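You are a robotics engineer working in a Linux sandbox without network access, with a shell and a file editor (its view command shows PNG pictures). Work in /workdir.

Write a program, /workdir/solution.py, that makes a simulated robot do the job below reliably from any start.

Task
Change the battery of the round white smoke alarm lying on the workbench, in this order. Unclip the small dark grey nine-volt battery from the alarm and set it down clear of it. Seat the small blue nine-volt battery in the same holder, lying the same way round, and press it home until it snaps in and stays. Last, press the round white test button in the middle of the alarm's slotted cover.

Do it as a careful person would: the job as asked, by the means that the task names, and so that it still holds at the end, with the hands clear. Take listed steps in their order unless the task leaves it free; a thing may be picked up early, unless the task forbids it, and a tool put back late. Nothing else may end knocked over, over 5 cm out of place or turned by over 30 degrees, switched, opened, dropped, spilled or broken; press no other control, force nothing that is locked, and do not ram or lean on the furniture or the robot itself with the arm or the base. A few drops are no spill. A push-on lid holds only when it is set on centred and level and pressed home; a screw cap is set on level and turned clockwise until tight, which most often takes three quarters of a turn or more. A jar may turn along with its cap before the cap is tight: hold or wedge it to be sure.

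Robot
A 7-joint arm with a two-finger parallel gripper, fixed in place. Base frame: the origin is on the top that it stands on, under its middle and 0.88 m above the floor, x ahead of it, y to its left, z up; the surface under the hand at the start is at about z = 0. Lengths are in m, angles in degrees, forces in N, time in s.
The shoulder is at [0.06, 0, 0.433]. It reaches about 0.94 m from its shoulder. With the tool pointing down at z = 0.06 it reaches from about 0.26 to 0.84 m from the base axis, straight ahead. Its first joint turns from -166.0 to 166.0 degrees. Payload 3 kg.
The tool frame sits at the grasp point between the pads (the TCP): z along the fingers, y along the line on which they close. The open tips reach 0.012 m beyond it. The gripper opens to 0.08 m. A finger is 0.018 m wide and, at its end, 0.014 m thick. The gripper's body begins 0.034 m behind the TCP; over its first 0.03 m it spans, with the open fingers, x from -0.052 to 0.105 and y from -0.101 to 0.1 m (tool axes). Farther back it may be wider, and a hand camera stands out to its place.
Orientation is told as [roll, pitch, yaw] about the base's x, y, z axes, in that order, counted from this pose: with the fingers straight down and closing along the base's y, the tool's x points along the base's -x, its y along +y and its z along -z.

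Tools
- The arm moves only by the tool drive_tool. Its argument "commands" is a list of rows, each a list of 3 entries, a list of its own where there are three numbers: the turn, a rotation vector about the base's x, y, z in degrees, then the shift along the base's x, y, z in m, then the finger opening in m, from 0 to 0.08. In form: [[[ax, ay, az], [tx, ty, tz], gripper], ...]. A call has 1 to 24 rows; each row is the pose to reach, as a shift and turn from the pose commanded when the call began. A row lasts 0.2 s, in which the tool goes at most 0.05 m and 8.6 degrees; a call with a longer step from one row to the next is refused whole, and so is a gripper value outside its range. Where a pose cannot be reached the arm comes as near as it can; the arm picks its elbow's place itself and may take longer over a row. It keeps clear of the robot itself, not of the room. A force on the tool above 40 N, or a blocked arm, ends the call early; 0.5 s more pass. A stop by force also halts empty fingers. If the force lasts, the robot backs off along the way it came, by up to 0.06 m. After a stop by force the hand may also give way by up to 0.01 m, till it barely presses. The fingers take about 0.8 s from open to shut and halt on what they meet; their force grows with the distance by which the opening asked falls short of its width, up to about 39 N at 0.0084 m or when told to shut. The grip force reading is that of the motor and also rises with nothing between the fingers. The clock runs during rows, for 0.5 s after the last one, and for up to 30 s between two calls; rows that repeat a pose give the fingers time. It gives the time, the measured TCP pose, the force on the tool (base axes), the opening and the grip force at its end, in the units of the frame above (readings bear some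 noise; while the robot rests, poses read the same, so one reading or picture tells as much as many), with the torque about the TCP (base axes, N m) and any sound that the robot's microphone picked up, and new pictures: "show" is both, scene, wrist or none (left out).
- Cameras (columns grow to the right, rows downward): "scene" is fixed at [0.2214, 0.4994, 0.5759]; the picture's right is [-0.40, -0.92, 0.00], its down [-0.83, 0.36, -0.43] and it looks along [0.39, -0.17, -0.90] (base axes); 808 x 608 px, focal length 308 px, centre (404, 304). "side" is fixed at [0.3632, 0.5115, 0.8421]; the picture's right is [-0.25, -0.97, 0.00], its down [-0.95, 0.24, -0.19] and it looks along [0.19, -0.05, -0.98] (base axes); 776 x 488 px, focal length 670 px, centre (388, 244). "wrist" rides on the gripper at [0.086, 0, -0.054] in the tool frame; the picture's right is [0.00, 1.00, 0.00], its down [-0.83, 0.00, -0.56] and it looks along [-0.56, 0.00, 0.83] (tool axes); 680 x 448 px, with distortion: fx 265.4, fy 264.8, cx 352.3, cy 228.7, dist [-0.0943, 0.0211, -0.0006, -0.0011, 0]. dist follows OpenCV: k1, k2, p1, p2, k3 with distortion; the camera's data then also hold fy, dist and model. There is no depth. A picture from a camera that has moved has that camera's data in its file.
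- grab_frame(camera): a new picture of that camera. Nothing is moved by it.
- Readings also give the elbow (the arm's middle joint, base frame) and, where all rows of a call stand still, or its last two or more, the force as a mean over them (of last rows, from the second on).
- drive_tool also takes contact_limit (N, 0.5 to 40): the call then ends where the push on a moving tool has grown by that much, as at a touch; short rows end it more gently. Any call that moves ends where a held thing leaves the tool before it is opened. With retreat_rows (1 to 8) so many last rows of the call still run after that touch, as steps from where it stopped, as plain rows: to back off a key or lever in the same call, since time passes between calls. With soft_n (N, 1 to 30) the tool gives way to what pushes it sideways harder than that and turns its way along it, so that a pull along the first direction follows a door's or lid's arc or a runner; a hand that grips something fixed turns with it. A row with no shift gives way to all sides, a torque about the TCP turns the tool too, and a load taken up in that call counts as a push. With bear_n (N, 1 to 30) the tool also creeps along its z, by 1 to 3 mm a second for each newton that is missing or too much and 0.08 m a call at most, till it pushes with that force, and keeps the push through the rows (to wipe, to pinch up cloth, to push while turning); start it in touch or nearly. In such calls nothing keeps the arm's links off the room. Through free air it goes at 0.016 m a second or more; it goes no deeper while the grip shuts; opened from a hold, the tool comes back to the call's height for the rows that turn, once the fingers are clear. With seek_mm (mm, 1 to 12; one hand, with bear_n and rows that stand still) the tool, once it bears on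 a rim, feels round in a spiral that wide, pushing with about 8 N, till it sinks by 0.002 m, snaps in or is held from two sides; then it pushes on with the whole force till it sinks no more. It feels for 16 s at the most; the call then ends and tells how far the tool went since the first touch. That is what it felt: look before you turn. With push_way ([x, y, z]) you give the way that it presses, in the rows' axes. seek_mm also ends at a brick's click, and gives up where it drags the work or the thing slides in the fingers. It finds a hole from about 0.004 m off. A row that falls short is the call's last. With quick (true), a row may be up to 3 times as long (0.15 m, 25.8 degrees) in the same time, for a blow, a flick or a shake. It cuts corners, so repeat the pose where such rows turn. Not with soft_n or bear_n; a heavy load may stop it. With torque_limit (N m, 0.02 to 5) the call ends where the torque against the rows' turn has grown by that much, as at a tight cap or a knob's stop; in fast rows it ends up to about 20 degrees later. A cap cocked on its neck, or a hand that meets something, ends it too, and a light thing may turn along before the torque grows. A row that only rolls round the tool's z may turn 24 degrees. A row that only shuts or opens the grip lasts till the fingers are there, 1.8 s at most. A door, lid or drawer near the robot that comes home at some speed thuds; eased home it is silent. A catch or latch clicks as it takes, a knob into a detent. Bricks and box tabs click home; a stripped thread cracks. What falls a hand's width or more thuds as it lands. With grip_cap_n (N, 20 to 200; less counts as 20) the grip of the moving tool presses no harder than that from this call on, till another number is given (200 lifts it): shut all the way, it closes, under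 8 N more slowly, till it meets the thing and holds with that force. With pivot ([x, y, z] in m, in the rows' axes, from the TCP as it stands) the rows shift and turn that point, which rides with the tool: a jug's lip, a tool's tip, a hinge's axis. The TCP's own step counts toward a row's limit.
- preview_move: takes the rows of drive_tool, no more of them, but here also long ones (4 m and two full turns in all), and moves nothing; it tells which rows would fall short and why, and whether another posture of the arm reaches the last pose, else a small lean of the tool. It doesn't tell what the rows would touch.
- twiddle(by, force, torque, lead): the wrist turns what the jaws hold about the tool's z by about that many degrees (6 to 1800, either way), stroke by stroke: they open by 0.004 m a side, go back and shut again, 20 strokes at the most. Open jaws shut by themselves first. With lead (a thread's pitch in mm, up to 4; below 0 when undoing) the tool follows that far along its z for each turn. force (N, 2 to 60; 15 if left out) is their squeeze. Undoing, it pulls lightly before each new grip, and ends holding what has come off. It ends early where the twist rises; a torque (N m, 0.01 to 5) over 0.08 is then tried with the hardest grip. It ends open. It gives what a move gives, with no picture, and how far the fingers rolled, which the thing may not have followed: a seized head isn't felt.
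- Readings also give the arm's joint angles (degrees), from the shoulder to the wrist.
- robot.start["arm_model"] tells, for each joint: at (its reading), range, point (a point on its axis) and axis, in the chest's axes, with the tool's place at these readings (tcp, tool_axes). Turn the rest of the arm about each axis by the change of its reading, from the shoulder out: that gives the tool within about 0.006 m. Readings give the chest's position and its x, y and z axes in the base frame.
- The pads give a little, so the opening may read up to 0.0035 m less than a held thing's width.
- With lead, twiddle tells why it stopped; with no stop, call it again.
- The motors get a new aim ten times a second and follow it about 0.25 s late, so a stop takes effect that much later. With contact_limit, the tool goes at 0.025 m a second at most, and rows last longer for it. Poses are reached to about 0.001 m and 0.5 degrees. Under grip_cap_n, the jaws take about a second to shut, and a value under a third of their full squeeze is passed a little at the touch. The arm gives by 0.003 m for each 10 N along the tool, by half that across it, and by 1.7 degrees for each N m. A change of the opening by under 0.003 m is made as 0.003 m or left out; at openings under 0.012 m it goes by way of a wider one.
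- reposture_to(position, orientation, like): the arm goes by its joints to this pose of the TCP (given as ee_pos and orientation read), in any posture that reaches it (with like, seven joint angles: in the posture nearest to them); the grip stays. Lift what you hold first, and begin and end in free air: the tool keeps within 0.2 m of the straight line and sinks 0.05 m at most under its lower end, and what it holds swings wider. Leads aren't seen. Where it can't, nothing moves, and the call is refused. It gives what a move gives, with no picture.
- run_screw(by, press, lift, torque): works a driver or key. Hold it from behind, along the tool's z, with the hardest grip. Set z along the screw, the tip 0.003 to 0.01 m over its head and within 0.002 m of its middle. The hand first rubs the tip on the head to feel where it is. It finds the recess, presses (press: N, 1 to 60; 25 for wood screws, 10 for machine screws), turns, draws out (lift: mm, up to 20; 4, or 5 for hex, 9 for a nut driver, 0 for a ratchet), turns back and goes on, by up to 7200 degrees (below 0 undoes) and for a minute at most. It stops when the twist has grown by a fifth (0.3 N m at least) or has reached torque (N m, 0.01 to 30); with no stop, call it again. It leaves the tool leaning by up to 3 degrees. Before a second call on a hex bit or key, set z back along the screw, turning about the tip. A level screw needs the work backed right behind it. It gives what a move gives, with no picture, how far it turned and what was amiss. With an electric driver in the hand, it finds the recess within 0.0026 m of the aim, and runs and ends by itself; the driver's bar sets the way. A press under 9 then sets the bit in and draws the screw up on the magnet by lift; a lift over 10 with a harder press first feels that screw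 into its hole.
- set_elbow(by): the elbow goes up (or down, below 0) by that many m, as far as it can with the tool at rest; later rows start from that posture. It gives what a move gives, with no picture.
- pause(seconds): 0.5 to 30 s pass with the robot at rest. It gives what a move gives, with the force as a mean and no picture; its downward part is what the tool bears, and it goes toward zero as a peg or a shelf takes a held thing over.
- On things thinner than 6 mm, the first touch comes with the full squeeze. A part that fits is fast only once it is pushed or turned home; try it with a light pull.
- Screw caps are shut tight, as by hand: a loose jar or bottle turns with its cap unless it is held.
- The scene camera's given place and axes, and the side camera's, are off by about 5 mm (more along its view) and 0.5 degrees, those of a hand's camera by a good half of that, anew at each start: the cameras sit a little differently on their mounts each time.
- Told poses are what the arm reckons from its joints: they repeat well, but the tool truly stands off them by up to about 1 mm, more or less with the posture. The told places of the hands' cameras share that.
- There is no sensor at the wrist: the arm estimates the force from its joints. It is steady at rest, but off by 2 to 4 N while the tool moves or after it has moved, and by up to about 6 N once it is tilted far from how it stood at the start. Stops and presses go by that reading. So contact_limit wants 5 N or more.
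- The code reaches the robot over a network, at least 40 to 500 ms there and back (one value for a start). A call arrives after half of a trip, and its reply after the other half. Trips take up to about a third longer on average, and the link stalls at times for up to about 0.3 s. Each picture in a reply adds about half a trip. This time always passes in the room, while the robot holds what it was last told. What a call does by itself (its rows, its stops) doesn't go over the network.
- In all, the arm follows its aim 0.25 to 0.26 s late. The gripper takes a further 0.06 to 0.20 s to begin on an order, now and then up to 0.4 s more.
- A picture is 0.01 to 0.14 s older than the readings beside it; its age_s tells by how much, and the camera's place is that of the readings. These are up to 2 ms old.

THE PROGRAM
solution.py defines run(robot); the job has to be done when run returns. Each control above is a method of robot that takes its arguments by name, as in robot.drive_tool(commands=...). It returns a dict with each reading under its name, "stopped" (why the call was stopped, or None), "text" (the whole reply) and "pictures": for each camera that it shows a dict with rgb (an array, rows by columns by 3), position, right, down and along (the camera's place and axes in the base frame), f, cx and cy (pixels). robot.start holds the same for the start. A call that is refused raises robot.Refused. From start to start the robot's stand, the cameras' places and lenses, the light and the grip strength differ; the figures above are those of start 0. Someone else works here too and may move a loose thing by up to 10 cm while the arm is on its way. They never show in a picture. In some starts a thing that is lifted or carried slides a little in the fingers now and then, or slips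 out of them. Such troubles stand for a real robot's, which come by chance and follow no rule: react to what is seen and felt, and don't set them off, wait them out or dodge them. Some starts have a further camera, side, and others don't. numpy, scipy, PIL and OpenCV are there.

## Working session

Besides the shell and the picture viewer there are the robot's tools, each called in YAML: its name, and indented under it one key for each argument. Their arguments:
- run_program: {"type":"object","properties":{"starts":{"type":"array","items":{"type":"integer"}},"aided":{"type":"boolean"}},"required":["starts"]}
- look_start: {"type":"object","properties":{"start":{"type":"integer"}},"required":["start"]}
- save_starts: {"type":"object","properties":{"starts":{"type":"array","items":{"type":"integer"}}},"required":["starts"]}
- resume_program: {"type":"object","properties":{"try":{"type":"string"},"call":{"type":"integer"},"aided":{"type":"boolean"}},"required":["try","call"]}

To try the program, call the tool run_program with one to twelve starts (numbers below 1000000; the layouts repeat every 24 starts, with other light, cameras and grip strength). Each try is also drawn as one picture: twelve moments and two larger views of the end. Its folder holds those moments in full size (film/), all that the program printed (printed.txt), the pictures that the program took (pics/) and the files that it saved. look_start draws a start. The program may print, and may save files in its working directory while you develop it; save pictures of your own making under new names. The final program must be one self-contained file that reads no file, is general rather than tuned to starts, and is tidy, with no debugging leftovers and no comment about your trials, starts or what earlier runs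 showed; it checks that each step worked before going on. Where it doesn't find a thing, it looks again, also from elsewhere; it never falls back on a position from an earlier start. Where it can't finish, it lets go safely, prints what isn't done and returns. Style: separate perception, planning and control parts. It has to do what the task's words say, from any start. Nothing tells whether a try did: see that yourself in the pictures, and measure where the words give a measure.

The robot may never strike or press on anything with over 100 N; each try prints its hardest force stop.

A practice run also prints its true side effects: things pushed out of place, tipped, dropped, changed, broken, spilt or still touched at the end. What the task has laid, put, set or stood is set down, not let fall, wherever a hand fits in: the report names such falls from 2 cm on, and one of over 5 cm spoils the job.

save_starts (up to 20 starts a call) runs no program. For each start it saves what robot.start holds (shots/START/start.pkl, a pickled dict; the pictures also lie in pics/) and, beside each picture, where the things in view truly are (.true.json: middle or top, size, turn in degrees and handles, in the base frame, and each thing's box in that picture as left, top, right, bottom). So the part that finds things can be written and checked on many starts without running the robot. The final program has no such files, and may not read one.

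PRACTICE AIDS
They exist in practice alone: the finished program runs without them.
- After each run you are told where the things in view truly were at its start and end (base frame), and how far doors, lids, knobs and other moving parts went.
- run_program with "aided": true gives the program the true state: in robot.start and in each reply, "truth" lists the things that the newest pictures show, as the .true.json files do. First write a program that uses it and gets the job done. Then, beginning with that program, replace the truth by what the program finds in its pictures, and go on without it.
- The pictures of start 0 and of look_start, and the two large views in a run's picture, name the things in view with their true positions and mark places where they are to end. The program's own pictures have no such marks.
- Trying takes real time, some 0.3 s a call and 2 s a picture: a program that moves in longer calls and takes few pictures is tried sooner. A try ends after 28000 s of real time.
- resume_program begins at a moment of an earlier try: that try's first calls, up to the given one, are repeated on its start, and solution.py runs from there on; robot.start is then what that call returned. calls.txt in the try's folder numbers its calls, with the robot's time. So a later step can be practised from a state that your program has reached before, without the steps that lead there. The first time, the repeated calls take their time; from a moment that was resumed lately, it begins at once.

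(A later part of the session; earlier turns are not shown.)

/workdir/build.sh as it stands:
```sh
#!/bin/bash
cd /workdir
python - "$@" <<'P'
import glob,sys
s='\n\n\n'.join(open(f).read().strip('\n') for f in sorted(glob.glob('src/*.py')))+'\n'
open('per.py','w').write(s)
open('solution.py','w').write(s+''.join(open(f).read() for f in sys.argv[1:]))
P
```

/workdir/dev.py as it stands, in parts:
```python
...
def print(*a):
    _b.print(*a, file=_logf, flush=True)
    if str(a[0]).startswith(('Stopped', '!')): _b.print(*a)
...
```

run_program:
  starts: [101,202,303,404,505,606,707,808,909,1010,1111,1212]

```text
start 101: the program ran to its end; ended at 183 s after 111 calls; force stops 0; side effects: none; picture: runs/022_start101/film.png
truly, at the start (base frame, m): smoke alarm middle [0.467, 0.509, 0.017], turned -135.0 degrees; smoke alarm test key middle [0.448, 0.527, 0.036], slid to -0.0 (shut 0.0, open 0.002); old nine volt battery middle [0.485, 0.491, 0.031], turned -135.0 degrees
truly, at the end (base frame, m): smoke alarm middle [0.463, 0.507, 0.017], turned -136.0 degrees; smoke alarm test key middle [0.445, 0.525, 0.036], slid to -0.0 (shut 0.0, open 0.002); new nine volt battery middle [0.481, 0.488, 0.031], turned -136.0 degrees; old nine volt battery middle [0.359, 0.403, 0.009], turned -131.0 degrees; battery pack middle [0.717, 0.307, 0.031], turned -135.0 degrees; outlet tester middle [0.764, 0.58, 0.011], turned -135.0 degrees; safety goggles middle [0.679, 0.75, 0.037], turned -115.0 degrees; hanging cleat middle [0.382, 0.141, 0.019], turned -132.0 degrees; cup hinge middle [0.558, 0.113, 0.01], turned -105.0 degrees
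truly, parts that move: smoke alarm test key slides from 0 (shut) to 2 (open) mm: -0 at the start, -0 to 2 on the way, -0 at the end

start 202: the program ran to its end; ended at 141 s after 89 calls; force stops 0; side effects: none; picture: runs/022_start202/film.png
truly, at the start (base frame, m): smoke alarm middle [0.467, 0.509, 0.017], turned -135.0 degrees; smoke alarm test key middle [0.448, 0.527, 0.036], slid to -0.0 (shut 0.0, open 0.002)
truly, at the end (base frame, m): smoke alarm middle [0.465, 0.507, 0.017], turned -136.0 degrees; smoke alarm test key middle [0.446, 0.525, 0.036], slid to -0.0 (shut 0.0, open 0.002); new nine volt battery middle [0.483, 0.489, 0.031], turned -136.0 degrees; old nine volt battery middle [0.362, 0.403, 0.009], turned -136.0 degrees; battery pack middle [0.717, 0.307, 0.031], turned -135.0 degrees; outlet tester middle [0.764, 0.58, 0.011], turned -135.0 degrees; safety goggles middle [0.679, 0.75, 0.037], turned -115.0 degrees; hanging cleat middle [0.382, 0.141, 0.019], turned -132.0 degrees; cup hinge middle [0.558, 0.113, 0.01], turned -105.0 degrees
truly, parts that move: smoke alarm test key slides from 0 (shut) to 2 (open) mm: -0 at the start, -0 to 2 on the way, -0 at the end

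start 303: the program ran to its end; ended at 219 s after 113 calls; force stops 0; side effects: none; picture: runs/022_start303/film.png
truly, at the start (base frame, m): smoke alarm middle [0.502, 0.544, 0.017], turned -135.0 degrees; smoke alarm test key middle [0.484, 0.563, 0.036], slid to -0.0 (shut 0.0, open 0.002); cordless drill chuck middle [0.484, -0.015, 0.19], turned to 0.0 degrees (shut 0.0, open 360.0); cordless drill direction switch middle [0.55, -0.039, 0.226], slid to -0.0 (shut 0.0, open 0.013); cordless drill trigger middle [0.524, -0.033, 0.145], slid to -0.0 (shut 0.0, open 0.008); cordless drill middle [0.564, -0.052, 0.141], turned 155.0 degrees; hanging cleat middle [0.417, 0.177, 0.019], turned -132.0 degrees; cup hinge middle [0.593, 0.148, 0.01], turned -105.0 degrees; battery pack middle [0.553, -0.047, 0.031], turned 155.0 degrees; cup hinge middle [0.759, 0.011, 0.01], turned -35.0 degrees; battery pack middle [0.752, 0.342, 0.031], turned -135.0 degrees
truly, at the end (base frame, m): smoke alarm middle [0.502, 0.543, 0.017], turned -136.0 degrees; smoke alarm test key middle [0.484, 0.562, 0.036], slid to -0.0 (shut 0.0, open 0.002); new nine volt battery middle [0.52, 0.525, 0.031], turned -136.0 degrees; old nine volt battery middle [0.394, 0.439, 0.009], turned -136.0 degrees; battery pack middle [0.752, 0.342, 0.031], turned -135.0 degrees; outlet tester middle [0.799, 0.615, 0.011], turned -135.0 degrees; safety goggles middle [0.714, 0.785, 0.037], turned -115.0 degrees; hanging cleat middle [0.417, 0.177, 0.019], turned -132.0 degrees; cup hinge middle [0.593, 0.148, 0.01], turned -105.0 degrees
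truly, parts that move: smoke alarm test key slides from 0 (shut) to 2 (open) mm: -0 at the start, -0 to 2 on the way, -0 at the end; cordless drill chuck turns from 0 (shut) to 360 (open) degrees: 0 at the start, 0 to 0 on the way, 0 at the end; cordless drill direction switch slides from 0 (shut) to 13 (open) mm: -0 at the start, -0 to -0 on the way, -0 at the end; cordless drill trigger slides from 0 (shut) to 8 (open) mm: -0 at the start, -0 to -0 on the way, -0 at the end

start 404: the program ran to its end; ended at 136 s after 89 calls; force stops 0; side effects: none; picture: runs/022_start404/film.png
truly, at the start (base frame, m): smoke alarm middle [0.467, 0.509, 0.017], turned -135.0 degrees; smoke alarm test key middle [0.448, 0.527, 0.036], slid to -0.0 (shut 0.0, open 0.002); hanging cleat middle [0.382, 0.141, 0.019], turned -132.0 degrees; old nine volt battery middle [0.485, 0.491, 0.031], turned -135.0 degrees; cup hinge middle [0.558, 0.113, 0.01], turned -105.0 degrees; battery pack middle [0.717, 0.307, 0.031], turned -135.0 degrees; new nine volt battery middle [0.524, 0.622, 0.009], turned 135.0 degrees; cordless drill middle [0.529, -0.087, 0.141], turned 155.0 degrees
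truly, at the end (base frame, m): smoke alarm middle [0.464, 0.508, 0.017], turned -135.0 degrees; smoke alarm test key middle [0.445, 0.527, 0.036], slid to -0.0 (shut 0.0, open 0.002); new nine volt battery middle [0.483, 0.49, 0.031], turned -135.0 degrees; old nine volt battery middle [0.36, 0.403, 0.009], turned -135.0 degrees; battery pack middle [0.717, 0.307, 0.031], turned -135.0 degrees; outlet tester middle [0.764, 0.58, 0.011], turned -135.0 degrees; safety goggles middle [0.679, 0.75, 0.037], turned -115.0 degrees; hanging cleat middle [0.382, 0.141, 0.019], turned -132.0 degrees; cup hinge middle [0.558, 0.113, 0.01], turned -105.0 degrees
truly, parts that move: smoke alarm test key slides from 0 (shut) to 2 (open) mm: -0 at the start, -0 to 2 on the way, -0 at the end

start 505: the program ran to its end; ended at 174 s after 91 calls; force stops 0; side effects: none; picture: runs/022_start505/film.png
truly, at the start (base frame, m): smoke alarm middle [0.502, 0.544, 0.017], turned -135.0 degrees; smoke alarm test key middle [0.484, 0.563, 0.036], slid to -0.0 (shut 0.0, open 0.002); cup hinge middle [0.593, 0.148, 0.01], turned -105.0 degrees; battery pack middle [0.752, 0.342, 0.031], turned -135.0 degrees; cordless drill direction switch middle [0.55, -0.039, 0.226], slid to -0.0 (shut 0.0, open 0.013); cordless drill chuck middle [0.484, -0.015, 0.19], turned to 0.0 degrees (shut 0.0, open 360.0); cordless drill trigger middle [0.524, -0.033, 0.145], slid to -0.0 (shut 0.0, open 0.008); cordless drill middle [0.564, -0.052, 0.141], turned 155.0 degrees; hanging cleat middle [0.417, 0.177, 0.019], turned -132.0 degrees; cup hinge middle [0.759, 0.011, 0.01], turned -35.0 degrees; battery pack middle [0.553, -0.047, 0.031], turned 155.0 degrees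; battery charger cord middle [0.919, 0.054, 0.053]; old nine volt battery middle [0.521, 0.526, 0.031], turned -135.0 degrees
truly, at the end (base frame, m): smoke alarm middle [0.501, 0.543, 0.017], turned -135.0 degrees; smoke alarm test key middle [0.482, 0.561, 0.036], slid to -0.0 (shut 0.0, open 0.002); new nine volt battery middle [0.519, 0.525, 0.031], turned -135.0 degrees; old nine volt battery middle [0.395, 0.439, 0.009], turned -135.0 degrees; battery pack middle [0.752, 0.342, 0.031], turned -135.0 degrees; outlet tester middle [0.799, 0.615, 0.011], turned -135.0 degrees; safety goggles middle [0.714, 0.785, 0.037], turned -115.0 degrees; hanging cleat middle [0.417, 0.177, 0.019], turned -132.0 degrees; cup hinge middle [0.593, 0.148, 0.01], turned -105.0 degrees
truly, parts that move: smoke alarm test key slides from 0 (shut) to 2 (open) mm: -0 at the start, -0 to 2 on the way, -0 at the end; cordless drill direction switch slides from 0 (shut) to 13 (open) mm: -0 at the start, -0 to -0 on the way, -0 at the end; cordless drill chuck turns from 0 (shut) to 360 (open) degrees: 0 at the start, 0 to 0 on the way, 0 at the end; cordless drill trigger slides from 0 (shut) to 8 (open) mm: -0 at the start, -0 to -0 on the way, -0 at the end

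start 606: the program ran to its end; ended at 143 s after 92 calls; force stops 0; side effects: none; picture: runs/022_start606/film.png
truly, at the start (base frame, m): smoke alarm middle [0.537, 0.509, 0.017], turned -135.0 degrees; smoke alarm test key middle [0.519, 0.527, 0.036], slid to -0.0 (shut 0.0, open 0.002); hanging cleat middle [0.453, 0.141, 0.019], turned -132.0 degrees; old nine volt battery middle [0.556, 0.491, 0.031], turned -135.0 degrees
truly, at the end (base frame, m): smoke alarm middle [0.533, 0.506, 0.017], turned -136.0 degrees; smoke alarm test key middle [0.515, 0.525, 0.036], slid to -0.0 (shut 0.0, open 0.002); new nine volt battery middle [0.551, 0.488, 0.031], turned -135.0 degrees; old nine volt battery middle [0.429, 0.403, 0.009], turned -135.0 degrees; battery pack middle [0.788, 0.307, 0.031], turned -135.0 degrees; outlet tester middle [0.834, 0.58, 0.011], turned -135.0 degrees; safety goggles middle [0.75, 0.75, 0.037], turned -115.0 degrees; hanging cleat middle [0.453, 0.141, 0.019], turned -132.0 degrees; cup hinge middle [0.629, 0.113, 0.01], turned -105.0 degrees
truly, parts that move: smoke alarm test key slides from 0 (shut) to 2 (open) mm: -0 at the start, -0 to 2 on the way, -0 at the end

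start 707: the program ran to its end; ended at 134 s after 93 calls; force stops 0; side effects: none; picture: runs/022_start707/film.png
truly, at the start (base frame, m): smoke alarm middle [0.502, 0.544, 0.017], turned -135.0 degrees; smoke alarm test key middle [0.484, 0.563, 0.036], slid to -0.0 (shut 0.0, open 0.002)
truly, at the end (base frame, m): smoke alarm middle [0.499, 0.542, 0.017], turned -136.0 degrees; smoke alarm test key middle [0.481, 0.56, 0.036], slid to -0.0 (shut 0.0, open 0.002); new nine volt battery middle [0.517, 0.523, 0.031], turned -136.0 degrees; old nine volt battery middle [0.393, 0.442, 0.009], turned -136.0 degrees; battery pack middle [0.752, 0.342, 0.031], turned -135.0 degrees; outlet tester middle [0.799, 0.615, 0.011], turned -135.0 degrees; safety goggles middle [0.714, 0.785, 0.037], turned -115.0 degrees; hanging cleat middle [0.417, 0.177, 0.019], turned -132.0 degrees; cup hinge middle [0.593, 0.148, 0.01], turned -105.0 degrees
truly, parts that move: smoke alarm test key slides from 0 (shut) to 2 (open) mm: -0 at the start, -0 to 2 on the way, -0 at the end

start 808: the program ran to its end; ended at 137 s after 90 calls; force stops 0; side effects: none; picture: runs/022_start808/film.png
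truly, at the start (base frame, m): smoke alarm middle [0.467, 0.509, 0.017], turned -135.0 degrees; smoke alarm test key middle [0.448, 0.527, 0.036], slid to -0.0 (shut 0.0, open 0.002); cordless drill direction switch middle [0.515, -0.074, 0.226], slid to -0.0 (shut 0.0, open 0.013); cordless drill chuck middle [0.449, -0.05, 0.19], turned to 0.0 degrees (shut 0.0, open 360.0); cordless drill trigger middle [0.489, -0.069, 0.145], slid to -0.0 (shut 0.0, open 0.008); cordless drill middle [0.529, -0.087, 0.141], turned 155.0 degrees; cup hinge middle [0.558, 0.113, 0.01], turned -105.0 degrees; hanging cleat middle [0.382, 0.141, 0.019], turned -132.0 degrees; battery pack middle [0.518, -0.082, 0.031], turned 155.0 degrees; cup hinge middle [0.724, -0.024, 0.01], turned -35.0 degrees; battery pack middle [0.717, 0.307, 0.031], turned -135.0 degrees; battery charger plug middle [0.868, -0.034, 0.195], turned -135.0 degrees; battery charger cord middle [0.884, 0.019, 0.053]; old nine volt battery middle [0.485, 0.491, 0.031], turned -135.0 degrees
truly, at the end (base frame, m): smoke alarm middle [0.465, 0.508, 0.017], turned -136.0 degrees; smoke alarm test key middle [0.446, 0.526, 0.036], slid to -0.0 (shut 0.0, open 0.002); new nine volt battery middle [0.483, 0.49, 0.031], turned -135.0 degrees; old nine volt battery middle [0.359, 0.403, 0.009], turned -136.0 degrees; battery pack middle [0.717, 0.307, 0.031], turned -135.0 degrees; outlet tester middle [0.764, 0.58, 0.011], turned -135.0 degrees; safety goggles middle [0.679, 0.75, 0.037], turned -115.0 degrees; hanging cleat middle [0.382, 0.141, 0.019], turned -132.0 degrees; cup hinge middle [0.558, 0.113, 0.01], turned -105.0 degrees
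truly, parts that move: smoke alarm test key slides from 0 (shut) to 2 (open) mm: -0 at the start, -0 to 2 on the way, -0 at the end; cordless drill direction switch slides from 0 (shut) to 13 (open) mm: -0 at the start, -0 to -0 on the way, -0 at the end; cordless drill chuck turns from 0 (shut) to 360 (open) degrees: 0 at the start, 0 to 0 on the way, 0 at the end; cordless drill trigger slides from 0 (shut) to 8 (open) mm: -0 at the start, -0 to -0 on the way, -0 at the end

start 909: the program ran to its end; ended at 142 s after 90 calls; force stops 0; side effects: none; picture: runs/022_start909/film.png
truly, at the start (base frame, m): smoke alarm middle [0.467, 0.509, 0.017], turned -135.0 degrees; smoke alarm test key middle [0.448, 0.527, 0.036], slid to -0.0 (shut 0.0, open 0.002); hanging cleat middle [0.382, 0.141, 0.019], turned -132.0 degrees; cup hinge middle [0.558, 0.113, 0.01], turned -105.0 degrees; battery pack middle [0.717, 0.307, 0.031], turned -135.0 degrees; old nine volt battery middle [0.485, 0.491, 0.031], turned -135.0 degrees; cordless drill chuck middle [0.449, -0.05, 0.19], turned to 0.0 degrees (shut 0.0, open 360.0); cordless drill trigger middle [0.489, -0.069, 0.145], slid to -0.0 (shut 0.0, open 0.008); cordless drill middle [0.529, -0.087, 0.141], turned 155.0 degrees; battery pack middle [0.518, -0.082, 0.031], turned 155.0 degrees; cup hinge middle [0.724, -0.024, 0.01], turned -35.0 degrees; new nine volt battery middle [0.524, 0.622, 0.009], turned 135.0 degrees
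truly, at the end (base frame, m): smoke alarm middle [0.465, 0.508, 0.017], turned -135.0 degrees; smoke alarm test key middle [0.447, 0.527, 0.036], slid to -0.0 (shut 0.0, open 0.002); new nine volt battery middle [0.484, 0.49, 0.031], turned -135.0 degrees; old nine volt battery middle [0.36, 0.405, 0.009], turned -135.0 degrees; battery pack middle [0.717, 0.307, 0.031], turned -135.0 degrees; outlet tester middle [0.764, 0.58, 0.011], turned -135.0 degrees; safety goggles middle [0.679, 0.75, 0.037], turned -115.0 degrees; hanging cleat middle [0.382, 0.141, 0.019], turned -132.0 degrees
truly, parts that move: smoke alarm test key slides from 0 (shut) to 2 (open) mm: -0 at the start, -0 to 2 on the way, -0 at the end; cordless drill chuck turns from 0 (shut) to 360 (open) degrees: 0 at the start, 0 to 0 on the way, 0 at the end; cordless drill trigger slides from 0 (shut) to 8 (open) mm: -0 at the start, -0 to -0 on the way, -0 at the end

start 1010: the program ran to its end; ended at 207 s after 111 calls; force stops 0; side effects: none; picture: runs/022_start1010/film.png
truly, at the start (base frame, m): smoke alarm middle [0.467, 0.509, 0.017], turned -135.0 degrees; smoke alarm test key middle [0.448, 0.527, 0.036], slid to -0.0 (shut 0.0, open 0.002); old nine volt battery middle [0.485, 0.491, 0.031], turned -135.0 degrees; hanging cleat middle [0.382, 0.141, 0.019], turned -132.0 degrees
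truly, at the end (base frame, m): smoke alarm middle [0.466, 0.507, 0.017], turned -135.0 degrees; smoke alarm test key middle [0.447, 0.526, 0.036], slid to -0.0 (shut 0.0, open 0.002); new nine volt battery middle [0.484, 0.489, 0.031], turned -135.0 degrees; old nine volt battery middle [0.362, 0.406, 0.009], turned -135.0 degrees; battery pack middle [0.717, 0.307, 0.031], turned -135.0 degrees; outlet tester middle [0.764, 0.58, 0.011], turned -135.0 degrees; safety goggles middle [0.679, 0.75, 0.037], turned -115.0 degrees; hanging cleat middle [0.382, 0.141, 0.019], turned -132.0 degrees; cup hinge middle [0.558, 0.113, 0.01], turned -105.0 degrees
truly, parts that move: smoke alarm test key slides from 0 (shut) to 2 (open) mm: -0 at the start, -0 to 2 on the way, -0 at the end

start 1111: the program ran to its end; ended at 139 s after 92 calls; force stops 0; side effects: none; picture: runs/022_start1111/film.png
truly, at the start (base frame, m): smoke alarm middle [0.502, 0.544, 0.017], turned -135.0 degrees; smoke alarm test key middle [0.484, 0.563, 0.036], slid to -0.0 (shut 0.0, open 0.002); cordless drill chuck middle [0.484, -0.015, 0.19], turned to 0.0 degrees (shut 0.0, open 360.0); hanging cleat middle [0.417, 0.177, 0.019], turned -132.0 degrees; cordless drill trigger middle [0.524, -0.033, 0.145], slid to -0.0 (shut 0.0, open 0.008); cordless drill direction switch middle [0.55, -0.039, 0.226], slid to -0.0 (shut 0.0, open 0.013); cup hinge middle [0.593, 0.148, 0.01], turned -105.0 degrees; cordless drill middle [0.564, -0.052, 0.141], turned 155.0 degrees; battery pack middle [0.553, -0.047, 0.031], turned 155.0 degrees; battery pack middle [0.752, 0.342, 0.031], turned -135.0 degrees; cup hinge middle [0.759, 0.011, 0.01], turned -35.0 degrees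; old nine volt battery middle [0.521, 0.526, 0.031], turned -135.0 degrees
truly, at the end (base frame, m): smoke alarm middle [0.5, 0.544, 0.017], turned -135.0 degrees; smoke alarm test key middle [0.482, 0.562, 0.036], slid to -0.0 (shut 0.0, open 0.002); new nine volt battery middle [0.519, 0.526, 0.031], turned -135.0 degrees; old nine volt battery middle [0.392, 0.44, 0.009], turned -135.0 degrees; battery pack middle [0.752, 0.342, 0.031], turned -135.0 degrees; outlet tester middle [0.799, 0.615, 0.011], turned -135.0 degrees; safety goggles middle [0.714, 0.785, 0.037], turned -115.0 degrees; hanging cleat middle [0.417, 0.177, 0.019], turned -132.0 degrees; cup hinge middle [0.593, 0.148, 0.01], turned -105.0 degrees
truly, parts that move: smoke alarm test key slides from 0 (shut) to 2 (open) mm: -0 at the start, -0 to 2 on the way, -0 at the end; cordless drill chuck turns from 0 (shut) to 360 (open) degrees: 0 at the start, 0 to 0 on the way, 0 at the end; cordless drill trigger slides from 0 (shut) to 8 (open) mm: -0 at the start, -0 to -0 on the way, -0 at the end; cordless drill direction switch slides from 0 (shut) to 13 (open) mm: -0 at the start, -0 to -0 on the way, -0 at the end

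start 1212: the program ran to its end; ended at 151 s after 90 calls; force stops 1, the hardest at 40 N; side effects: none; picture: runs/022_start1212/film.png
truly, at the start (base frame, m): smoke alarm middle [0.467, 0.509, 0.017], turned -135.0 degrees; smoke alarm test key middle [0.448, 0.527, 0.036], slid to -0.0 (shut 0.0, open 0.002); old nine volt battery middle [0.485, 0.491, 0.031], turned -135.0 degrees; hanging cleat middle [0.382, 0.141, 0.019], turned -132.0 degrees; cup hinge middle [0.558, 0.113, 0.01], turned -105.0 degrees; battery pack middle [0.717, 0.307, 0.031], turned -135.0 degrees; cordless drill chuck middle [0.449, -0.05, 0.19], turned to 0.0 degrees (shut 0.0, open 360.0); cordless drill direction switch middle [0.515, -0.074, 0.226], slid to -0.0 (shut 0.0, open 0.013); new nine volt battery middle [0.524, 0.622, 0.009], turned 135.0 degrees; cordless drill trigger middle [0.489, -0.069, 0.145], slid to -0.0 (shut 0.0, open 0.008)
truly, at the end (base frame, m): smoke alarm middle [0.465, 0.508, 0.017], turned -136.0 degrees; smoke alarm test key middle [0.447, 0.526, 0.036], slid to -0.0 (shut 0.0, open 0.002); new nine volt battery middle [0.484, 0.489, 0.031], turned -136.0 degrees; old nine volt battery middle [0.358, 0.405, 0.009], turned -136.0 degrees; battery pack middle [0.717, 0.307, 0.031], turned -135.0 degrees; outlet tester middle [0.764, 0.58, 0.011], turned -135.0 degrees; safety goggles middle [0.679, 0.75, 0.037], turned -115.0 degrees; hanging cleat middle [0.382, 0.141, 0.019], turned -132.0 degrees; cup hinge middle [0.558, 0.113, 0.01], turned -105.0 degrees
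truly, parts that move: smoke alarm test key slides from 0 (shut) to 2 (open) mm: -0 at the start, -0 to 2 on the way, -0 at the end; cordless drill chuck turns from 0 (shut) to 360 (open) degrees: 0 at the start, 0 to 0 on the way, 0 at the end; cordless drill direction switch slides from 0 (shut) to 13 (open) mm: -0 at the start, -0 to -0 on the way, -0 at the end; cordless drill trigger slides from 0 (shut) to 8 (open) mm: -0 at the start, -0 to -0 on the way, -0 at the end
```

```bash
cd /workdir && cp solution.py solution_v3.py && ls runs/022_start1212 && cat runs/022_start*/printed.txt | head; head -c 1500 runs/022_start1212/calls.txt; echo; grep -n -i "stop" runs/022_start1212/calls.txt | cut -c1-300
```

```text
calls.txt
film
film.png
pics
printed.txt
solution.py
1 0.9 s drive_tool
2 1.3 s grab_frame
3 1.8 s grab_frame
4 5.8 s drive_tool
5 8.2 s drive_tool
6 9.2 s drive_tool
7 13.4 s drive_tool
8 14.4 s drive_tool
9 17.9 s drive_tool
10 19.7 s drive_tool
11 20.6 s drive_tool
12 22.3 s drive_tool
13 25.5 s drive_tool
14 26.5 s drive_tool
15 29.0 s drive_tool
16 30.0 s drive_tool
17 32.0 s drive_tool
18 33.0 s drive_tool
19 34.2 s drive_tool
20 35.6 s drive_tool
21 37.2 s drive_tool
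22 38.6 s drive_tool
23 40.6 s drive_tool
24 42.2 s drive_tool
25 43.4 s drive_tool
26 44.7 s drive_tool
27 45.9 s drive_tool
28 47.0 s drive_tool
29 48.4 s drive_tool
30 50.8 s drive_tool
31 51.9 s drive_tool
32 55.3 s drive_tool
33 56.9 s drive_tool
34 58.1 s drive_tool
35 59.1 s drive_tool
36 60.6 s drive_tool
37 62.6 s drive_tool
38 67.4 s drive_tool
39 71.0 s drive_tool
40 74.2 s drive_tool
41 75.2 s drive_tool
42 76.6 s drive_tool
43 78.4 s drive_tool
44 80.5 s drive_tool
45 81.9 s drive_tool
46 84.1 s drive_tool
47 89.0 s drive_tool
48 92.7 s drive_tool
49 94.0 s drive_tool
50 95.1 s drive_tool
51 96.7 s drive_tool
52 97.7 s drive_tool
53 99.2 s drive_tool
54 101.0 s drive_tool
55 102.4 s drive_tool
56 103.5 s drive_tool
57 104.7 s drive_tool
58 105.7 s drive_tool
59 107.7 s drive_tool
60 108.7 s drive_tool
61 110.1 s drive_tool
62 111.3 s drive_tool
63 112.5 s drive_tool
64 113.7 s drive_tool
65 114.9 s drive_tool
66 116.1 s drive_tool
67 117.4 s drive_tool
68 118.5 s drive_tool
69 120.6 s drive_tool
70 122.4 s drive_tool
71 123.4 s drive_tool
72 124
```

View /workdir/runs/022_start1212/film.png

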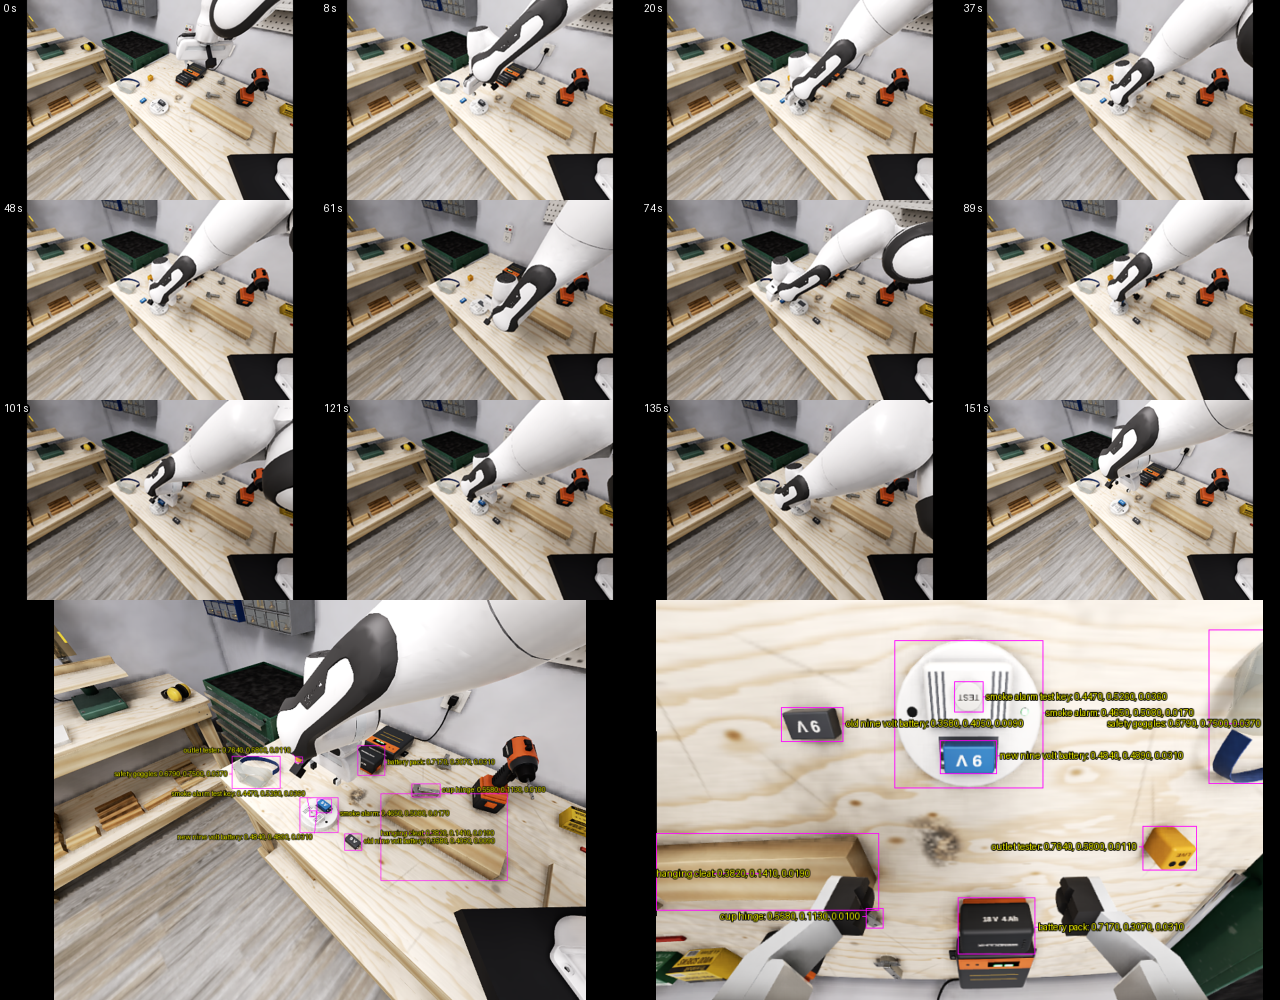

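```bash
cd /workdir && ./build.sh dev.py && cat lg.py
```

```text
import sys,re
for d in sys.argv[1:]:
    print('==',d); T=''
    L=open(d+'/log.txt').read().replace('\n ',' ').split('\n')
    raw=open(d+'/log.txt').read().split('\n')
    for l in raw:
        if l.startswith('       ['): T=l.strip(); continue
        if l.startswith('#'):
            if 'heard' in l or ('stopped' in l and 'by as much as was asked' not in l):
                print(' ',' '.join(l.split()[:3]).replace('remove_old>','').replace('seat_new>',''), re.sub(r'.* g ','g ',l)[:90].replace('the force on the tool changed by as much as was asked; the commanded','touch'))
        elif l.startswith('merit'):
            v=[float(x) for x in re.findall(r'[\d.]+',l)]; print('  merit',max(v,default=0))
        elif l.startswith('plan'):
            n=re.findall(r'-?\d+\.?\d*(?:e-?\d+)?',l); n=[float(x) for x in n]
            f=lambda a,k=1:[round(x*k) for x in a]
            print('  plan',l.split()[1],f(n[:3],1e3),f(n[3:6]),'axis',f(n[6:7]),f(n[10:13]),'->',f(n[13:16],1e3),f(n[16:19]),l.split()[-1],'| true',re.findall(r"\('%s', (.*?)\)"%('new' if l.split()[1]=='True' else 'old'),T))
        elif l.startswith(('!','Stopped','Traceback')): print(' ',l[:150])
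```

run_program:
  starts: [1212,101,303,1010]
  aided: true

```text
start 1212: the program ran to its end; ended at 150 s after 89 calls; force stops 0; side effects: none; picture: runs/023_start1212/film.png
truly, at the start (base frame, m): smoke alarm middle [0.467, 0.509, 0.017], turned -135.0 degrees; smoke alarm test key middle [0.448, 0.527, 0.036], slid to -0.0 (shut 0.0, open 0.002); old nine volt battery middle [0.485, 0.491, 0.031], turned -135.0 degrees; hanging cleat middle [0.382, 0.141, 0.019], turned -132.0 degrees; cup hinge middle [0.558, 0.113, 0.01], turned -105.0 degrees; battery pack middle [0.717, 0.307, 0.031], turned -135.0 degrees; cordless drill chuck middle [0.449, -0.05, 0.19], turned to 0.0 degrees (shut 0.0, open 360.0); cordless drill direction switch middle [0.515, -0.074, 0.226], slid to -0.0 (shut 0.0, open 0.013); new nine volt battery middle [0.524, 0.622, 0.009], turned 135.0 degrees; cordless drill trigger middle [0.489, -0.069, 0.145], slid to -0.0 (shut 0.0, open 0.008)
truly, at the end (base frame, m): smoke alarm middle [0.465, 0.508, 0.017], turned -135.0 degrees; smoke alarm test key middle [0.447, 0.527, 0.036], slid to -0.0 (shut 0.0, open 0.002); new nine volt battery middle [0.484, 0.49, 0.031], turned -135.0 degrees; old nine volt battery middle [0.359, 0.403, 0.009], turned -135.0 degrees; battery pack middle [0.717, 0.307, 0.031], turned -135.0 degrees; outlet tester middle [0.764, 0.58, 0.011], turned -135.0 degrees; safety goggles middle [0.679, 0.75, 0.037], turned -115.0 degrees; hanging cleat middle [0.382, 0.141, 0.019], turned -132.0 degrees; cup hinge middle [0.558, 0.113, 0.01], turned -105.0 degrees
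truly, parts that move: smoke alarm test key slides from 0 (shut) to 2 (open) mm: -0 at the start, -0 to 2 on the way, -0 at the end; cordless drill chuck turns from 0 (shut) to 360 (open) degrees: 0 at the start, 0 to 0 on the way, 0 at the end; cordless drill direction switch slides from 0 (shut) to 13 (open) mm: -0 at the start, -0 to -0 on the way, -0 at the end; cordless drill trigger slides from 0 (shut) to 8 (open) mm: -0 at the start, -0 to -0 on the way, -0 at the end

start 101: the program ran to its end; ended at 197 s after 120 calls; force stops 0; side effects: none; picture: runs/023_start101/film.png
truly, at the start (base frame, m): smoke alarm middle [0.467, 0.509, 0.017], turned -135.0 degrees; smoke alarm test key middle [0.448, 0.527, 0.036], slid to -0.0 (shut 0.0, open 0.002); old nine volt battery middle [0.485, 0.491, 0.031], turned -135.0 degrees
truly, at the end (base frame, m): smoke alarm middle [0.464, 0.507, 0.017], turned -136.0 degrees; smoke alarm test key middle [0.446, 0.526, 0.036], slid to -0.0 (shut 0.0, open 0.002); new nine volt battery middle [0.483, 0.489, 0.031], turned -136.0 degrees; old nine volt battery middle [0.362, 0.415, 0.009], turned -113.0 degrees; battery pack middle [0.717, 0.307, 0.031], turned -135.0 degrees; outlet tester middle [0.764, 0.58, 0.011], turned -135.0 degrees; safety goggles middle [0.679, 0.75, 0.037], turned -115.0 degrees; hanging cleat middle [0.382, 0.141, 0.019], turned -132.0 degrees; cup hinge middle [0.558, 0.113, 0.01], turned -105.0 degrees
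truly, parts that move: smoke alarm test key slides from 0 (shut) to 2 (open) mm: -0 at the start, -0 to 2 on the way, -0 at the end

start 303: the program ran to its end; ended at 313 s after 153 calls; force stops 0; side effects: none; picture: runs/023_start303/film.png
truly, at the start (base frame, m): smoke alarm middle [0.502, 0.544, 0.017], turned -135.0 degrees; smoke alarm test key middle [0.484, 0.563, 0.036], slid to -0.0 (shut 0.0, open 0.002); cordless drill chuck middle [0.484, -0.015, 0.19], turned to 0.0 degrees (shut 0.0, open 360.0); cordless drill direction switch middle [0.55, -0.039, 0.226], slid to -0.0 (shut 0.0, open 0.013); cordless drill trigger middle [0.524, -0.033, 0.145], slid to -0.0 (shut 0.0, open 0.008); cordless drill middle [0.564, -0.052, 0.141], turned 155.0 degrees; hanging cleat middle [0.417, 0.177, 0.019], turned -132.0 degrees; cup hinge middle [0.593, 0.148, 0.01], turned -105.0 degrees; battery pack middle [0.553, -0.047, 0.031], turned 155.0 degrees; cup hinge middle [0.759, 0.011, 0.01], turned -35.0 degrees; battery pack middle [0.752, 0.342, 0.031], turned -135.0 degrees
truly, at the end (base frame, m): smoke alarm middle [0.499, 0.541, 0.017], turned -136.0 degrees; smoke alarm test key middle [0.481, 0.56, 0.036], slid to -0.0 (shut 0.0, open 0.002); new nine volt battery middle [0.517, 0.523, 0.031], turned -135.0 degrees; old nine volt battery middle [0.395, 0.44, 0.009], turned -135.0 degrees; battery pack middle [0.752, 0.342, 0.031], turned -135.0 degrees; outlet tester middle [0.799, 0.615, 0.011], turned -135.0 degrees; safety goggles middle [0.714, 0.785, 0.037], turned -115.0 degrees; hanging cleat middle [0.417, 0.177, 0.019], turned -132.0 degrees; cup hinge middle [0.593, 0.148, 0.01], turned -105.0 degrees
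truly, parts that move: smoke alarm test key slides from 0 (shut) to 2 (open) mm: -0 at the start, -0 to 2 on the way, -0 at the end; cordless drill chuck turns from 0 (shut) to 360 (open) degrees: 0 at the start, 0 to 0 on the way, 0 at the end; cordless drill direction switch slides from 0 (shut) to 13 (open) mm: -0 at the start, -0 to -0 on the way, -0 at the end; cordless drill trigger slides from 0 (shut) to 8 (open) mm: -0 at the start, -0 to -0 on the way, -0 at the end

start 1010: the program ran to its end; ended at 163 s after 91 calls; force stops 0; side effects: none; picture: runs/023_start1010/film.png
truly, at the start (base frame, m): smoke alarm middle [0.467, 0.509, 0.017], turned -135.0 degrees; smoke alarm test key middle [0.448, 0.527, 0.036], slid to -0.0 (shut 0.0, open 0.002); old nine volt battery middle [0.485, 0.491, 0.031], turned -135.0 degrees; hanging cleat middle [0.382, 0.141, 0.019], turned -132.0 degrees
truly, at the end (base frame, m): smoke alarm middle [0.464, 0.508, 0.017], turned -136.0 degrees; smoke alarm test key middle [0.446, 0.527, 0.036], slid to -0.0 (shut 0.0, open 0.002); new nine volt battery middle [0.482, 0.49, 0.031], turned -135.0 degrees; old nine volt battery middle [0.358, 0.408, 0.009], turned -136.0 degrees; battery pack middle [0.717, 0.307, 0.031], turned -135.0 degrees; outlet tester middle [0.764, 0.58, 0.011], turned -135.0 degrees; safety goggles middle [0.679, 0.75, 0.037], turned -115.0 degrees; hanging cleat middle [0.382, 0.141, 0.019], turned -132.0 degrees; cup hinge middle [0.558, 0.113, 0.01], turned -105.0 degrees
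truly, parts that move: smoke alarm test key slides from 0 (shut) to 2 (open) mm: -0 at the start, -0 to 2 on the way, -0 at the end
```

```bash
cd /workdir && python lg.py runs/023_start1212 runs/023_start101 runs/023_start303 runs/023_start1010; grep "unclip\|press" runs/023_start1212/log.txt | cut -c1-170 | sed 's/remove_old>//; s/seat_new>//'
```

```text
== runs/023_start1212
  #26 45.4 unclip g 0.0443  {'heard': 'pop'}
  #68 119.2 press g 0.0  {'heard': 'snap'}
  #80 137.2 test_alarm>press g 0.0  {'heard': 'click'}
== runs/023_start101
  #26 42.9 unclip g 0.0442  {'heard': 'pop'}
  #30 47.8 set_down>carry>move g 0.0075 stopped in row 6: the held thing left the tool; the commanded pose is now the mea
  #99 168.5 press g 0.0  {'heard': 'snap'}
  #111 185.4 test_alarm>press g 0.0  {'heard': 'click'}
== runs/023_start303
  #27 55.2 unclip g 0.0443  {'heard': 'pop'}
  #46 97.2 lay_in_holder>aim_at_seat>carry>move g 0.0115 stopped in row 3: the held thing left the tool; the commanded pose is now the mea
  #70 140.9 lay_in_holder>aim_at_seat>carry>move g 0.0072 stopped in row 7: the held thing left the tool; the commanded pose is now the mea
  #130 273.8 press g 0.0  {'heard': 'snap'}
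  #142 294.6 test_alarm>press g 0.0  {'heard': 'click'}
  #143 296.0 test_alarm>press g 0.0  {'heard': 'click'}
  #147 302.6 test_alarm>press>move g 0.0  {'heard': 'click'}
== runs/023_start1010
  #27 49.5 unclip g 0.0441  {'heard': 'pop'}
  #69 127.8 press g 0.0  {'heard': 'snap'}
  #82 148.7 test_alarm>press g 0.0  {'heard': 'click, click'}
  #85 153.4 test_alarm>press>move g 0.0  {'heard': 'click'}
#15 29.2 unclip>fingers [0.4644, 0.5099, 0.18] [-0.2, -0.1, -38.5] F [-0.3, 1.7, 0.0] g 0.0611  
#16 30.2 unclip>hover_over_holder>hover>look_from>hop>move [0.4836, 0.4915, 0.1807] [0.1, 0.1, -45.1] F [-0.2, 1.5, -1.2] g 0.0611  
#17 32.2 unclip>hover_over_holder>hover>look_from>hop>move [0.4834, 0.4903, 0.0751] [0.0, 0.1, -44.6] F [-0.4, 1.3, -0.2] g 0.0611  
#18 33.2 unclip>hover_over_holder>hover>look_from>look [0.4835, 0.4907, 0.0744] [0.0, 0.0, -44.6] F [-0.3, 2.0, -0.2] g 0.0611  
#19 34.5 unclip>move [0.4834, 0.4905, 0.0567] [0.0, 0.1, -44.6] F [-0.2, 1.3, -0.2] g 0.0611  
#20 36.0 unclip>move [0.4841, 0.4914, 0.0411] [0.0, 0.1, -44.6] F [-0.1, 2.3, 0.3] g 0.0611  
#21 37.5 unclip>fingers [0.4839, 0.4912, 0.0413] [0.0, 0.1, -45.0] F [0.1, 1.6, 0.2] g 0.0443  
#22 38.9 unclip>fingers [0.484, 0.4912, 0.0412] [0.0, 0.1, -45.0] F [0.2, 1.6, 0.2] g 0.0493  
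#23 41.1 unclip>touch>move [0.4844, 0.4918, 0.0337] [0.0, 0.1, -45.0] F [-0.6, 1.2, 0.7] g 0.049 stopped in row 6: the force on the tool changed by as much as 
#24 43.0 unclip>fingers [0.484, 0.4907, 0.0336] [0.0, 0.1, -45.0] F [0.2, 1.3, -0.3] g 0.0443  
#25 44.2 unclip [0.4846, 0.4916, 0.0339] [0.0, 0.1, -45.0] F [-1.1, -0.3, 7.5] g 0.0443  
#26 45.4 unclip [0.484, 0.4925, 0.034] [0.0, -2.8, -45.0] F [0.8, 2.0, 6.1] g 0.0443  {'heard': 'pop'}
#27 46.5 unclip>lifts_free>move [0.483, 0.4913, 0.0421] [-0.1, -2.9, -45.0] F [0.1, 2.5, -1.9] g 0.0443  
#28 47.5 unclip>lifts_free>look [0.4833, 0.4915, 0.0424] [-0.1, -2.9, -45.0] F [0.2, 2.5, -1.8] g 0.0443  
#59 108.3 press>fingers [0.4836, 0.4904, 0.0749] [-0.2, 0.1, -45.1] F [-1.2, 2.0, -0.3] g 0.0  
#60 109.3 press>move [0.4836, 0.4904, 0.075] [-0.2, 0.1, -45.1] F [-1.2, 2.0, -0.3] g 0.0  
#61 110.8 press>move [0.4831, 0.4912, 0.0622] [0.1, -0.3, -44.6] F [-0.1, 1.6, 0.0] g 0.0  
#62 111.9 press>move [0.4837, 0.4902, 0.0545] [0.3, 0.0, -44.6] F [-0.4, 1.7, 0.1] g 0.0  
#63 113.1 press [0.4831, 0.4912, 0.0527] [-0.3, 0.1, -45.2] F [-0.6, 3.1, 0.6] g 0.0  
#64 114.3 press [0.4832, 0.4912, 0.0521] [0.2, 0.1, -44.7] F [-1.0, 3.2, 2.1] g 0.0  
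#65 115.5 press [0.4835, 0.4911, 0.052] [0.2, 0.2, -44.7] F [-1.8, 3.0, 6.3] g 0.0  
#66 116.7 press [0.4837, 0.4913, 0.052] [0.0, 0.0, -44.8] F [-3.7, 1.7, 9.9] g 0.0  
#67 118.0 press [0.4838, 0.4915, 0.0516] [0.1, -0.1, -44.8] F [-3.2, 0.8, 13.6] g 0.0  
#68 119.2 press [0.4835, 0.4917, 0.0509] [0.1, 0.0, -44.8] F [-4.2, 1.4, 16.1] g 0.0  {'heard': 'snap'}
#69 121.2 press>move [0.483, 0.4896, 0.0775] [-0.2, -0.1, -44.8] F [-1.2, 2.9, -0.6] g 0.0  
#70 123.2 press>fingers [0.4829, 0.4894, 0.0776] [-0.2, -0.1, -44.8] F [-1.1, 2.6, -0.5] g 0.08  
#74 128.4 test_alarm>press>fingers [0.4826, 0.4909, 0.0748] [-0.2, -0.1, -44.8] F [0.2, 1.5, 0.1] g 0.0  
#75 131.0 test_alarm>press>move [0.4456, 0.5266, 0.0755] [0.1, 0.2, -44.9] F [-0.6, 2.1, -0.1] g 0.0  
#76 132.4 test_alarm>press>move [0.4453, 0.527, 0.0597] [-0.2, -0.2, -45.4] F [0.2, 1.6, -0.1] g 0.0  
#77 133.6 test_alarm>press>move [0.4453, 0.5262, 0.0528] [0.2, 0.2, -44.8] F [0.3, 2.2, -0.8] g 0.0  
#78 134.9 test_alarm>press [0.4456, 0.5264, 0.0508] [-0.2, -0.2, -44.8] F [-0.7, 1.3, 0.0] g 0.0  
#79 136.0 test_alarm>press [0.4455, 0.5261, 0.0492] [0.2, 0.2, -45.3] F [0.1, 1.8, 1.0] g 0.0  
#80 137.2 test_alarm>press [0.4458, 0.5265, 0.0477] [-0.2, -0.1, -44.8] F [-0.4, 2.1, 2.5] g 0.0  {'heard': 'click'}
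#81 138.4 test_alarm>press [0.4458, 0.5265, 0.0474] [-0.1, -0.2, -44.8] F [0.1, 1.3, 5.1] g 0.0  
#82 139.6 test_alarm>press [0.4458, 0.5266, 0.0474] [0.4, 0.2, -45.3] F [-2.3, 0.4, 8.9] g 0.0  
#83 141.6 test_alarm>press>move [0.4449, 0.5256, 0.0784] [0.3, 0.2, -45.3] F [0.1, 2.9, -1.6] g 0.0  
#84 143.4 test_alarm>press>fingers [0.4452, 0.5264, 0.0783] [0.3, 0.2, -45.4] F [-0.5, 2.5, 0.2] g 0.0797  
```

```bash
cd /workdir && cat > solution.py <<'E'
def run(robot):
    s = robot.start
    print({k: s.get(k) for k in ('stopped', 'ee_pos', 'orientation', 'force', 'finger_gap', 'heard')})
E
python - <<'E'
L=[l.split() for l in open('/workdir/runs/022_start1212/calls.txt')]
t=[float(l[1]) for l in L]
print([(i+2, round(b-a,1)) for i,(a,b) in enumerate(zip(t,t[1:]))])
E
ls runs/022_start1212/pics | grep png | tr '\n' ' '
```

```text
[(2, 0.4), (3, 0.5), (4, 4.0), (5, 2.4), (6, 1.0), (7, 4.2), (8, 1.0), (9, 3.5), (10, 1.8), (11, 0.9), (12, 1.7), (13, 3.2), (14, 1.0), (15, 2.5), (16, 1.0), (17, 2.0), (18, 1.0), (19, 1.2), (20, 1.4), (21, 1.6), (22, 1.4), (23, 2.0), (24, 1.6), (25, 1.2), (26, 1.3), (27, 1.2), (28, 1.1), (29, 1.4), (30, 2.4), (31, 1.1), (32, 3.4), (33, 1.6), (34, 1.2), (35, 1.0), (36, 1.5), (37, 2.0), (38, 4.8), (39, 3.6), (40, 3.2), (41, 1.0), (42, 1.4), (43, 1.8), (44, 2.1), (45, 1.4), (46, 2.2), (47, 4.9), (48, 3.7), (49, 1.3), (50, 1.1), (51, 1.6), (52, 1.0), (53, 1.5), (54, 1.8), (55, 1.4), (56, 1.1), (57, 1.2), (58, 1.0), (59, 2.0), (60, 1.0), (61, 1.4), (62, 1.2), (63, 1.2), (64, 1.2), (65, 1.2), (66, 1.2), (67, 1.3), (68, 1.1), (69, 2.1), (70, 1.8), (71, 1.0), (72, 0.9), (73, 1.3), (74, 2.2), (75, 2.6), (76, 1.4), (77, 1.2), (78, 1.3), (79, 1.2), (80, 1.2), (81, 1.2), (82, 1.2), (83, 1.2), (84, 2.1), (85, 1.9), (86, 1.0), (87, 1.2), (88, 1.2), (89, 1.0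), (90, 2.2)]
000_scene.png 000_side.png 000_wrist.png 001_wrist.png 002_scene.png 003_side.png 007_wrist.png 010_wrist.png 014_wrist.png 018_wrist.png 023_wrist.png 035_wrist.png 044_wrist.png 053_wrist.png 064_wrist.png 067_wrist.png 074_wrist.png 091_wrist.png 092_wrist.png 111_wrist.png 
```

resume_program:
  try: "022_start1212"
  call: 29

```text
start 1212: the program ran to its end; ended at 48 s after 0 calls; force stops 0; side effects: old battery is still touched; picture: runs/024_start1212/film.png
truly, at the start (base frame, m): smoke alarm middle [0.467, 0.509, 0.017], turned -135.0 degrees; smoke alarm test key middle [0.448, 0.527, 0.036], slid to -0.0 (shut 0.0, open 0.002); old nine volt battery middle [0.485, 0.491, 0.031], turned -135.0 degrees; hanging cleat middle [0.382, 0.141, 0.019], turned -132.0 degrees; cup hinge middle [0.558, 0.113, 0.01], turned -105.0 degrees; battery pack middle [0.717, 0.307, 0.031], turned -135.0 degrees; cordless drill chuck middle [0.449, -0.05, 0.19], turned to 0.0 degrees (shut 0.0, open 360.0); cordless drill direction switch middle [0.515, -0.074, 0.226], slid to -0.0 (shut 0.0, open 0.013); new nine volt battery middle [0.524, 0.622, 0.009], turned 135.0 degrees; cordless drill trigger middle [0.489, -0.069, 0.145], slid to -0.0 (shut 0.0, open 0.008)
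truly, at the end (base frame, m): smoke alarm middle [0.466, 0.509, 0.017], turned -136.0 degrees; smoke alarm test key middle [0.448, 0.528, 0.036], slid to -0.0 (shut 0.0, open 0.002); old nine volt battery middle [0.484, 0.491, 0.057], turned -136.0 degrees; new nine volt battery middle [0.524, 0.622, 0.009], turned 135.0 degrees; outlet tester middle [0.764, 0.58, 0.011], turned -135.0 degrees; battery pack middle [0.717, 0.307, 0.031], turned -135.0 degrees; safety goggles middle [0.679, 0.75, 0.037], turned -115.0 degrees; hanging cleat middle [0.382, 0.141, 0.019], turned -132.0 degrees; cup hinge middle [0.558, 0.113, 0.01], turned -105.0 degrees
truly, parts that move: smoke alarm test key slides from 0 (shut) to 2 (open) mm: -0 at the start, -0 to -0 on the way, -0 at the end; cordless drill chuck turns from 0 (shut) to 360 (open) degrees: 0 at the start, 0 to 0 on the way, 0 at the end; cordless drill direction switch slides from 0 (shut) to 13 (open) mm: -0 at the start, -0 to -0 on the way, -0 at the end; cordless drill trigger slides from 0 (shut) to 8 (open) mm: -0 at the start, -0 to -0 on the way, -0 at the end
{'stopped': None, 'ee_pos': [0.4833, 0.4902, 0.0595], 'orientation': [0.0, -2.7, -44.5], 'force': [-0.6, 1.3, -1.5], 'finger_gap': 0.0446, 'heard': None}
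```

resume_program:
  try: "022_start1212"
  call: 68

```text
start 1212: the program ran to its end; ended at 119 s after 0 calls; force stops 1, the hardest at 40 N; side effects: new battery is still touched; picture: runs/025_start1212/film.png
truly, at the start (base frame, m): smoke alarm middle [0.467, 0.509, 0.017], turned -135.0 degrees; smoke alarm test key middle [0.448, 0.527, 0.036], slid to -0.0 (shut 0.0, open 0.002); old nine volt battery middle [0.485, 0.491, 0.031], turned -135.0 degrees; hanging cleat middle [0.382, 0.141, 0.019], turned -132.0 degrees; cup hinge middle [0.558, 0.113, 0.01], turned -105.0 degrees; battery pack middle [0.717, 0.307, 0.031], turned -135.0 degrees; cordless drill chuck middle [0.449, -0.05, 0.19], turned to 0.0 degrees (shut 0.0, open 360.0); cordless drill direction switch middle [0.515, -0.074, 0.226], slid to -0.0 (shut 0.0, open 0.013); new nine volt battery middle [0.524, 0.622, 0.009], turned 135.0 degrees; cordless drill trigger middle [0.489, -0.069, 0.145], slid to -0.0 (shut 0.0, open 0.008)
truly, at the end (base frame, m): smoke alarm middle [0.466, 0.51, 0.017], turned -136.0 degrees; smoke alarm test key middle [0.447, 0.528, 0.036], slid to -0.0 (shut 0.0, open 0.002); new nine volt battery middle [0.484, 0.491, 0.031], turned -136.0 degrees; old nine volt battery middle [0.358, 0.405, 0.009], turned -136.0 degrees; outlet tester middle [0.764, 0.58, 0.011], turned -135.0 degrees; battery pack middle [0.717, 0.307, 0.031], turned -135.0 degrees; safety goggles middle [0.679, 0.75, 0.037], turned -115.0 degrees; hanging cleat middle [0.382, 0.141, 0.019], turned -132.0 degrees; cup hinge middle [0.558, 0.113, 0.01], turned -105.0 degrees
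truly, parts that move: smoke alarm test key slides from 0 (shut) to 2 (open) mm: -0 at the start, -0 to -0 on the way, -0 at the end; cordless drill chuck turns from 0 (shut) to 360 (open) degrees: 0 at the start, 0 to 0 on the way, 0 at the end; cordless drill direction switch slides from 0 (shut) to 13 (open) mm: -0 at the start, -0 to -0 on the way, -0 at the end; cordless drill trigger slides from 0 (shut) to 8 (open) mm: -0 at the start, -0 to -0 on the way, -0 at the end
{'stopped': None, 'ee_pos': [0.4831, 0.4911, 0.0509], 'orientation': [0.0, -0.1, -45.5], 'force': [-2.2, 0.9, 16.9], 'finger_gap': 0.0, 'heard': 'snap'}
```

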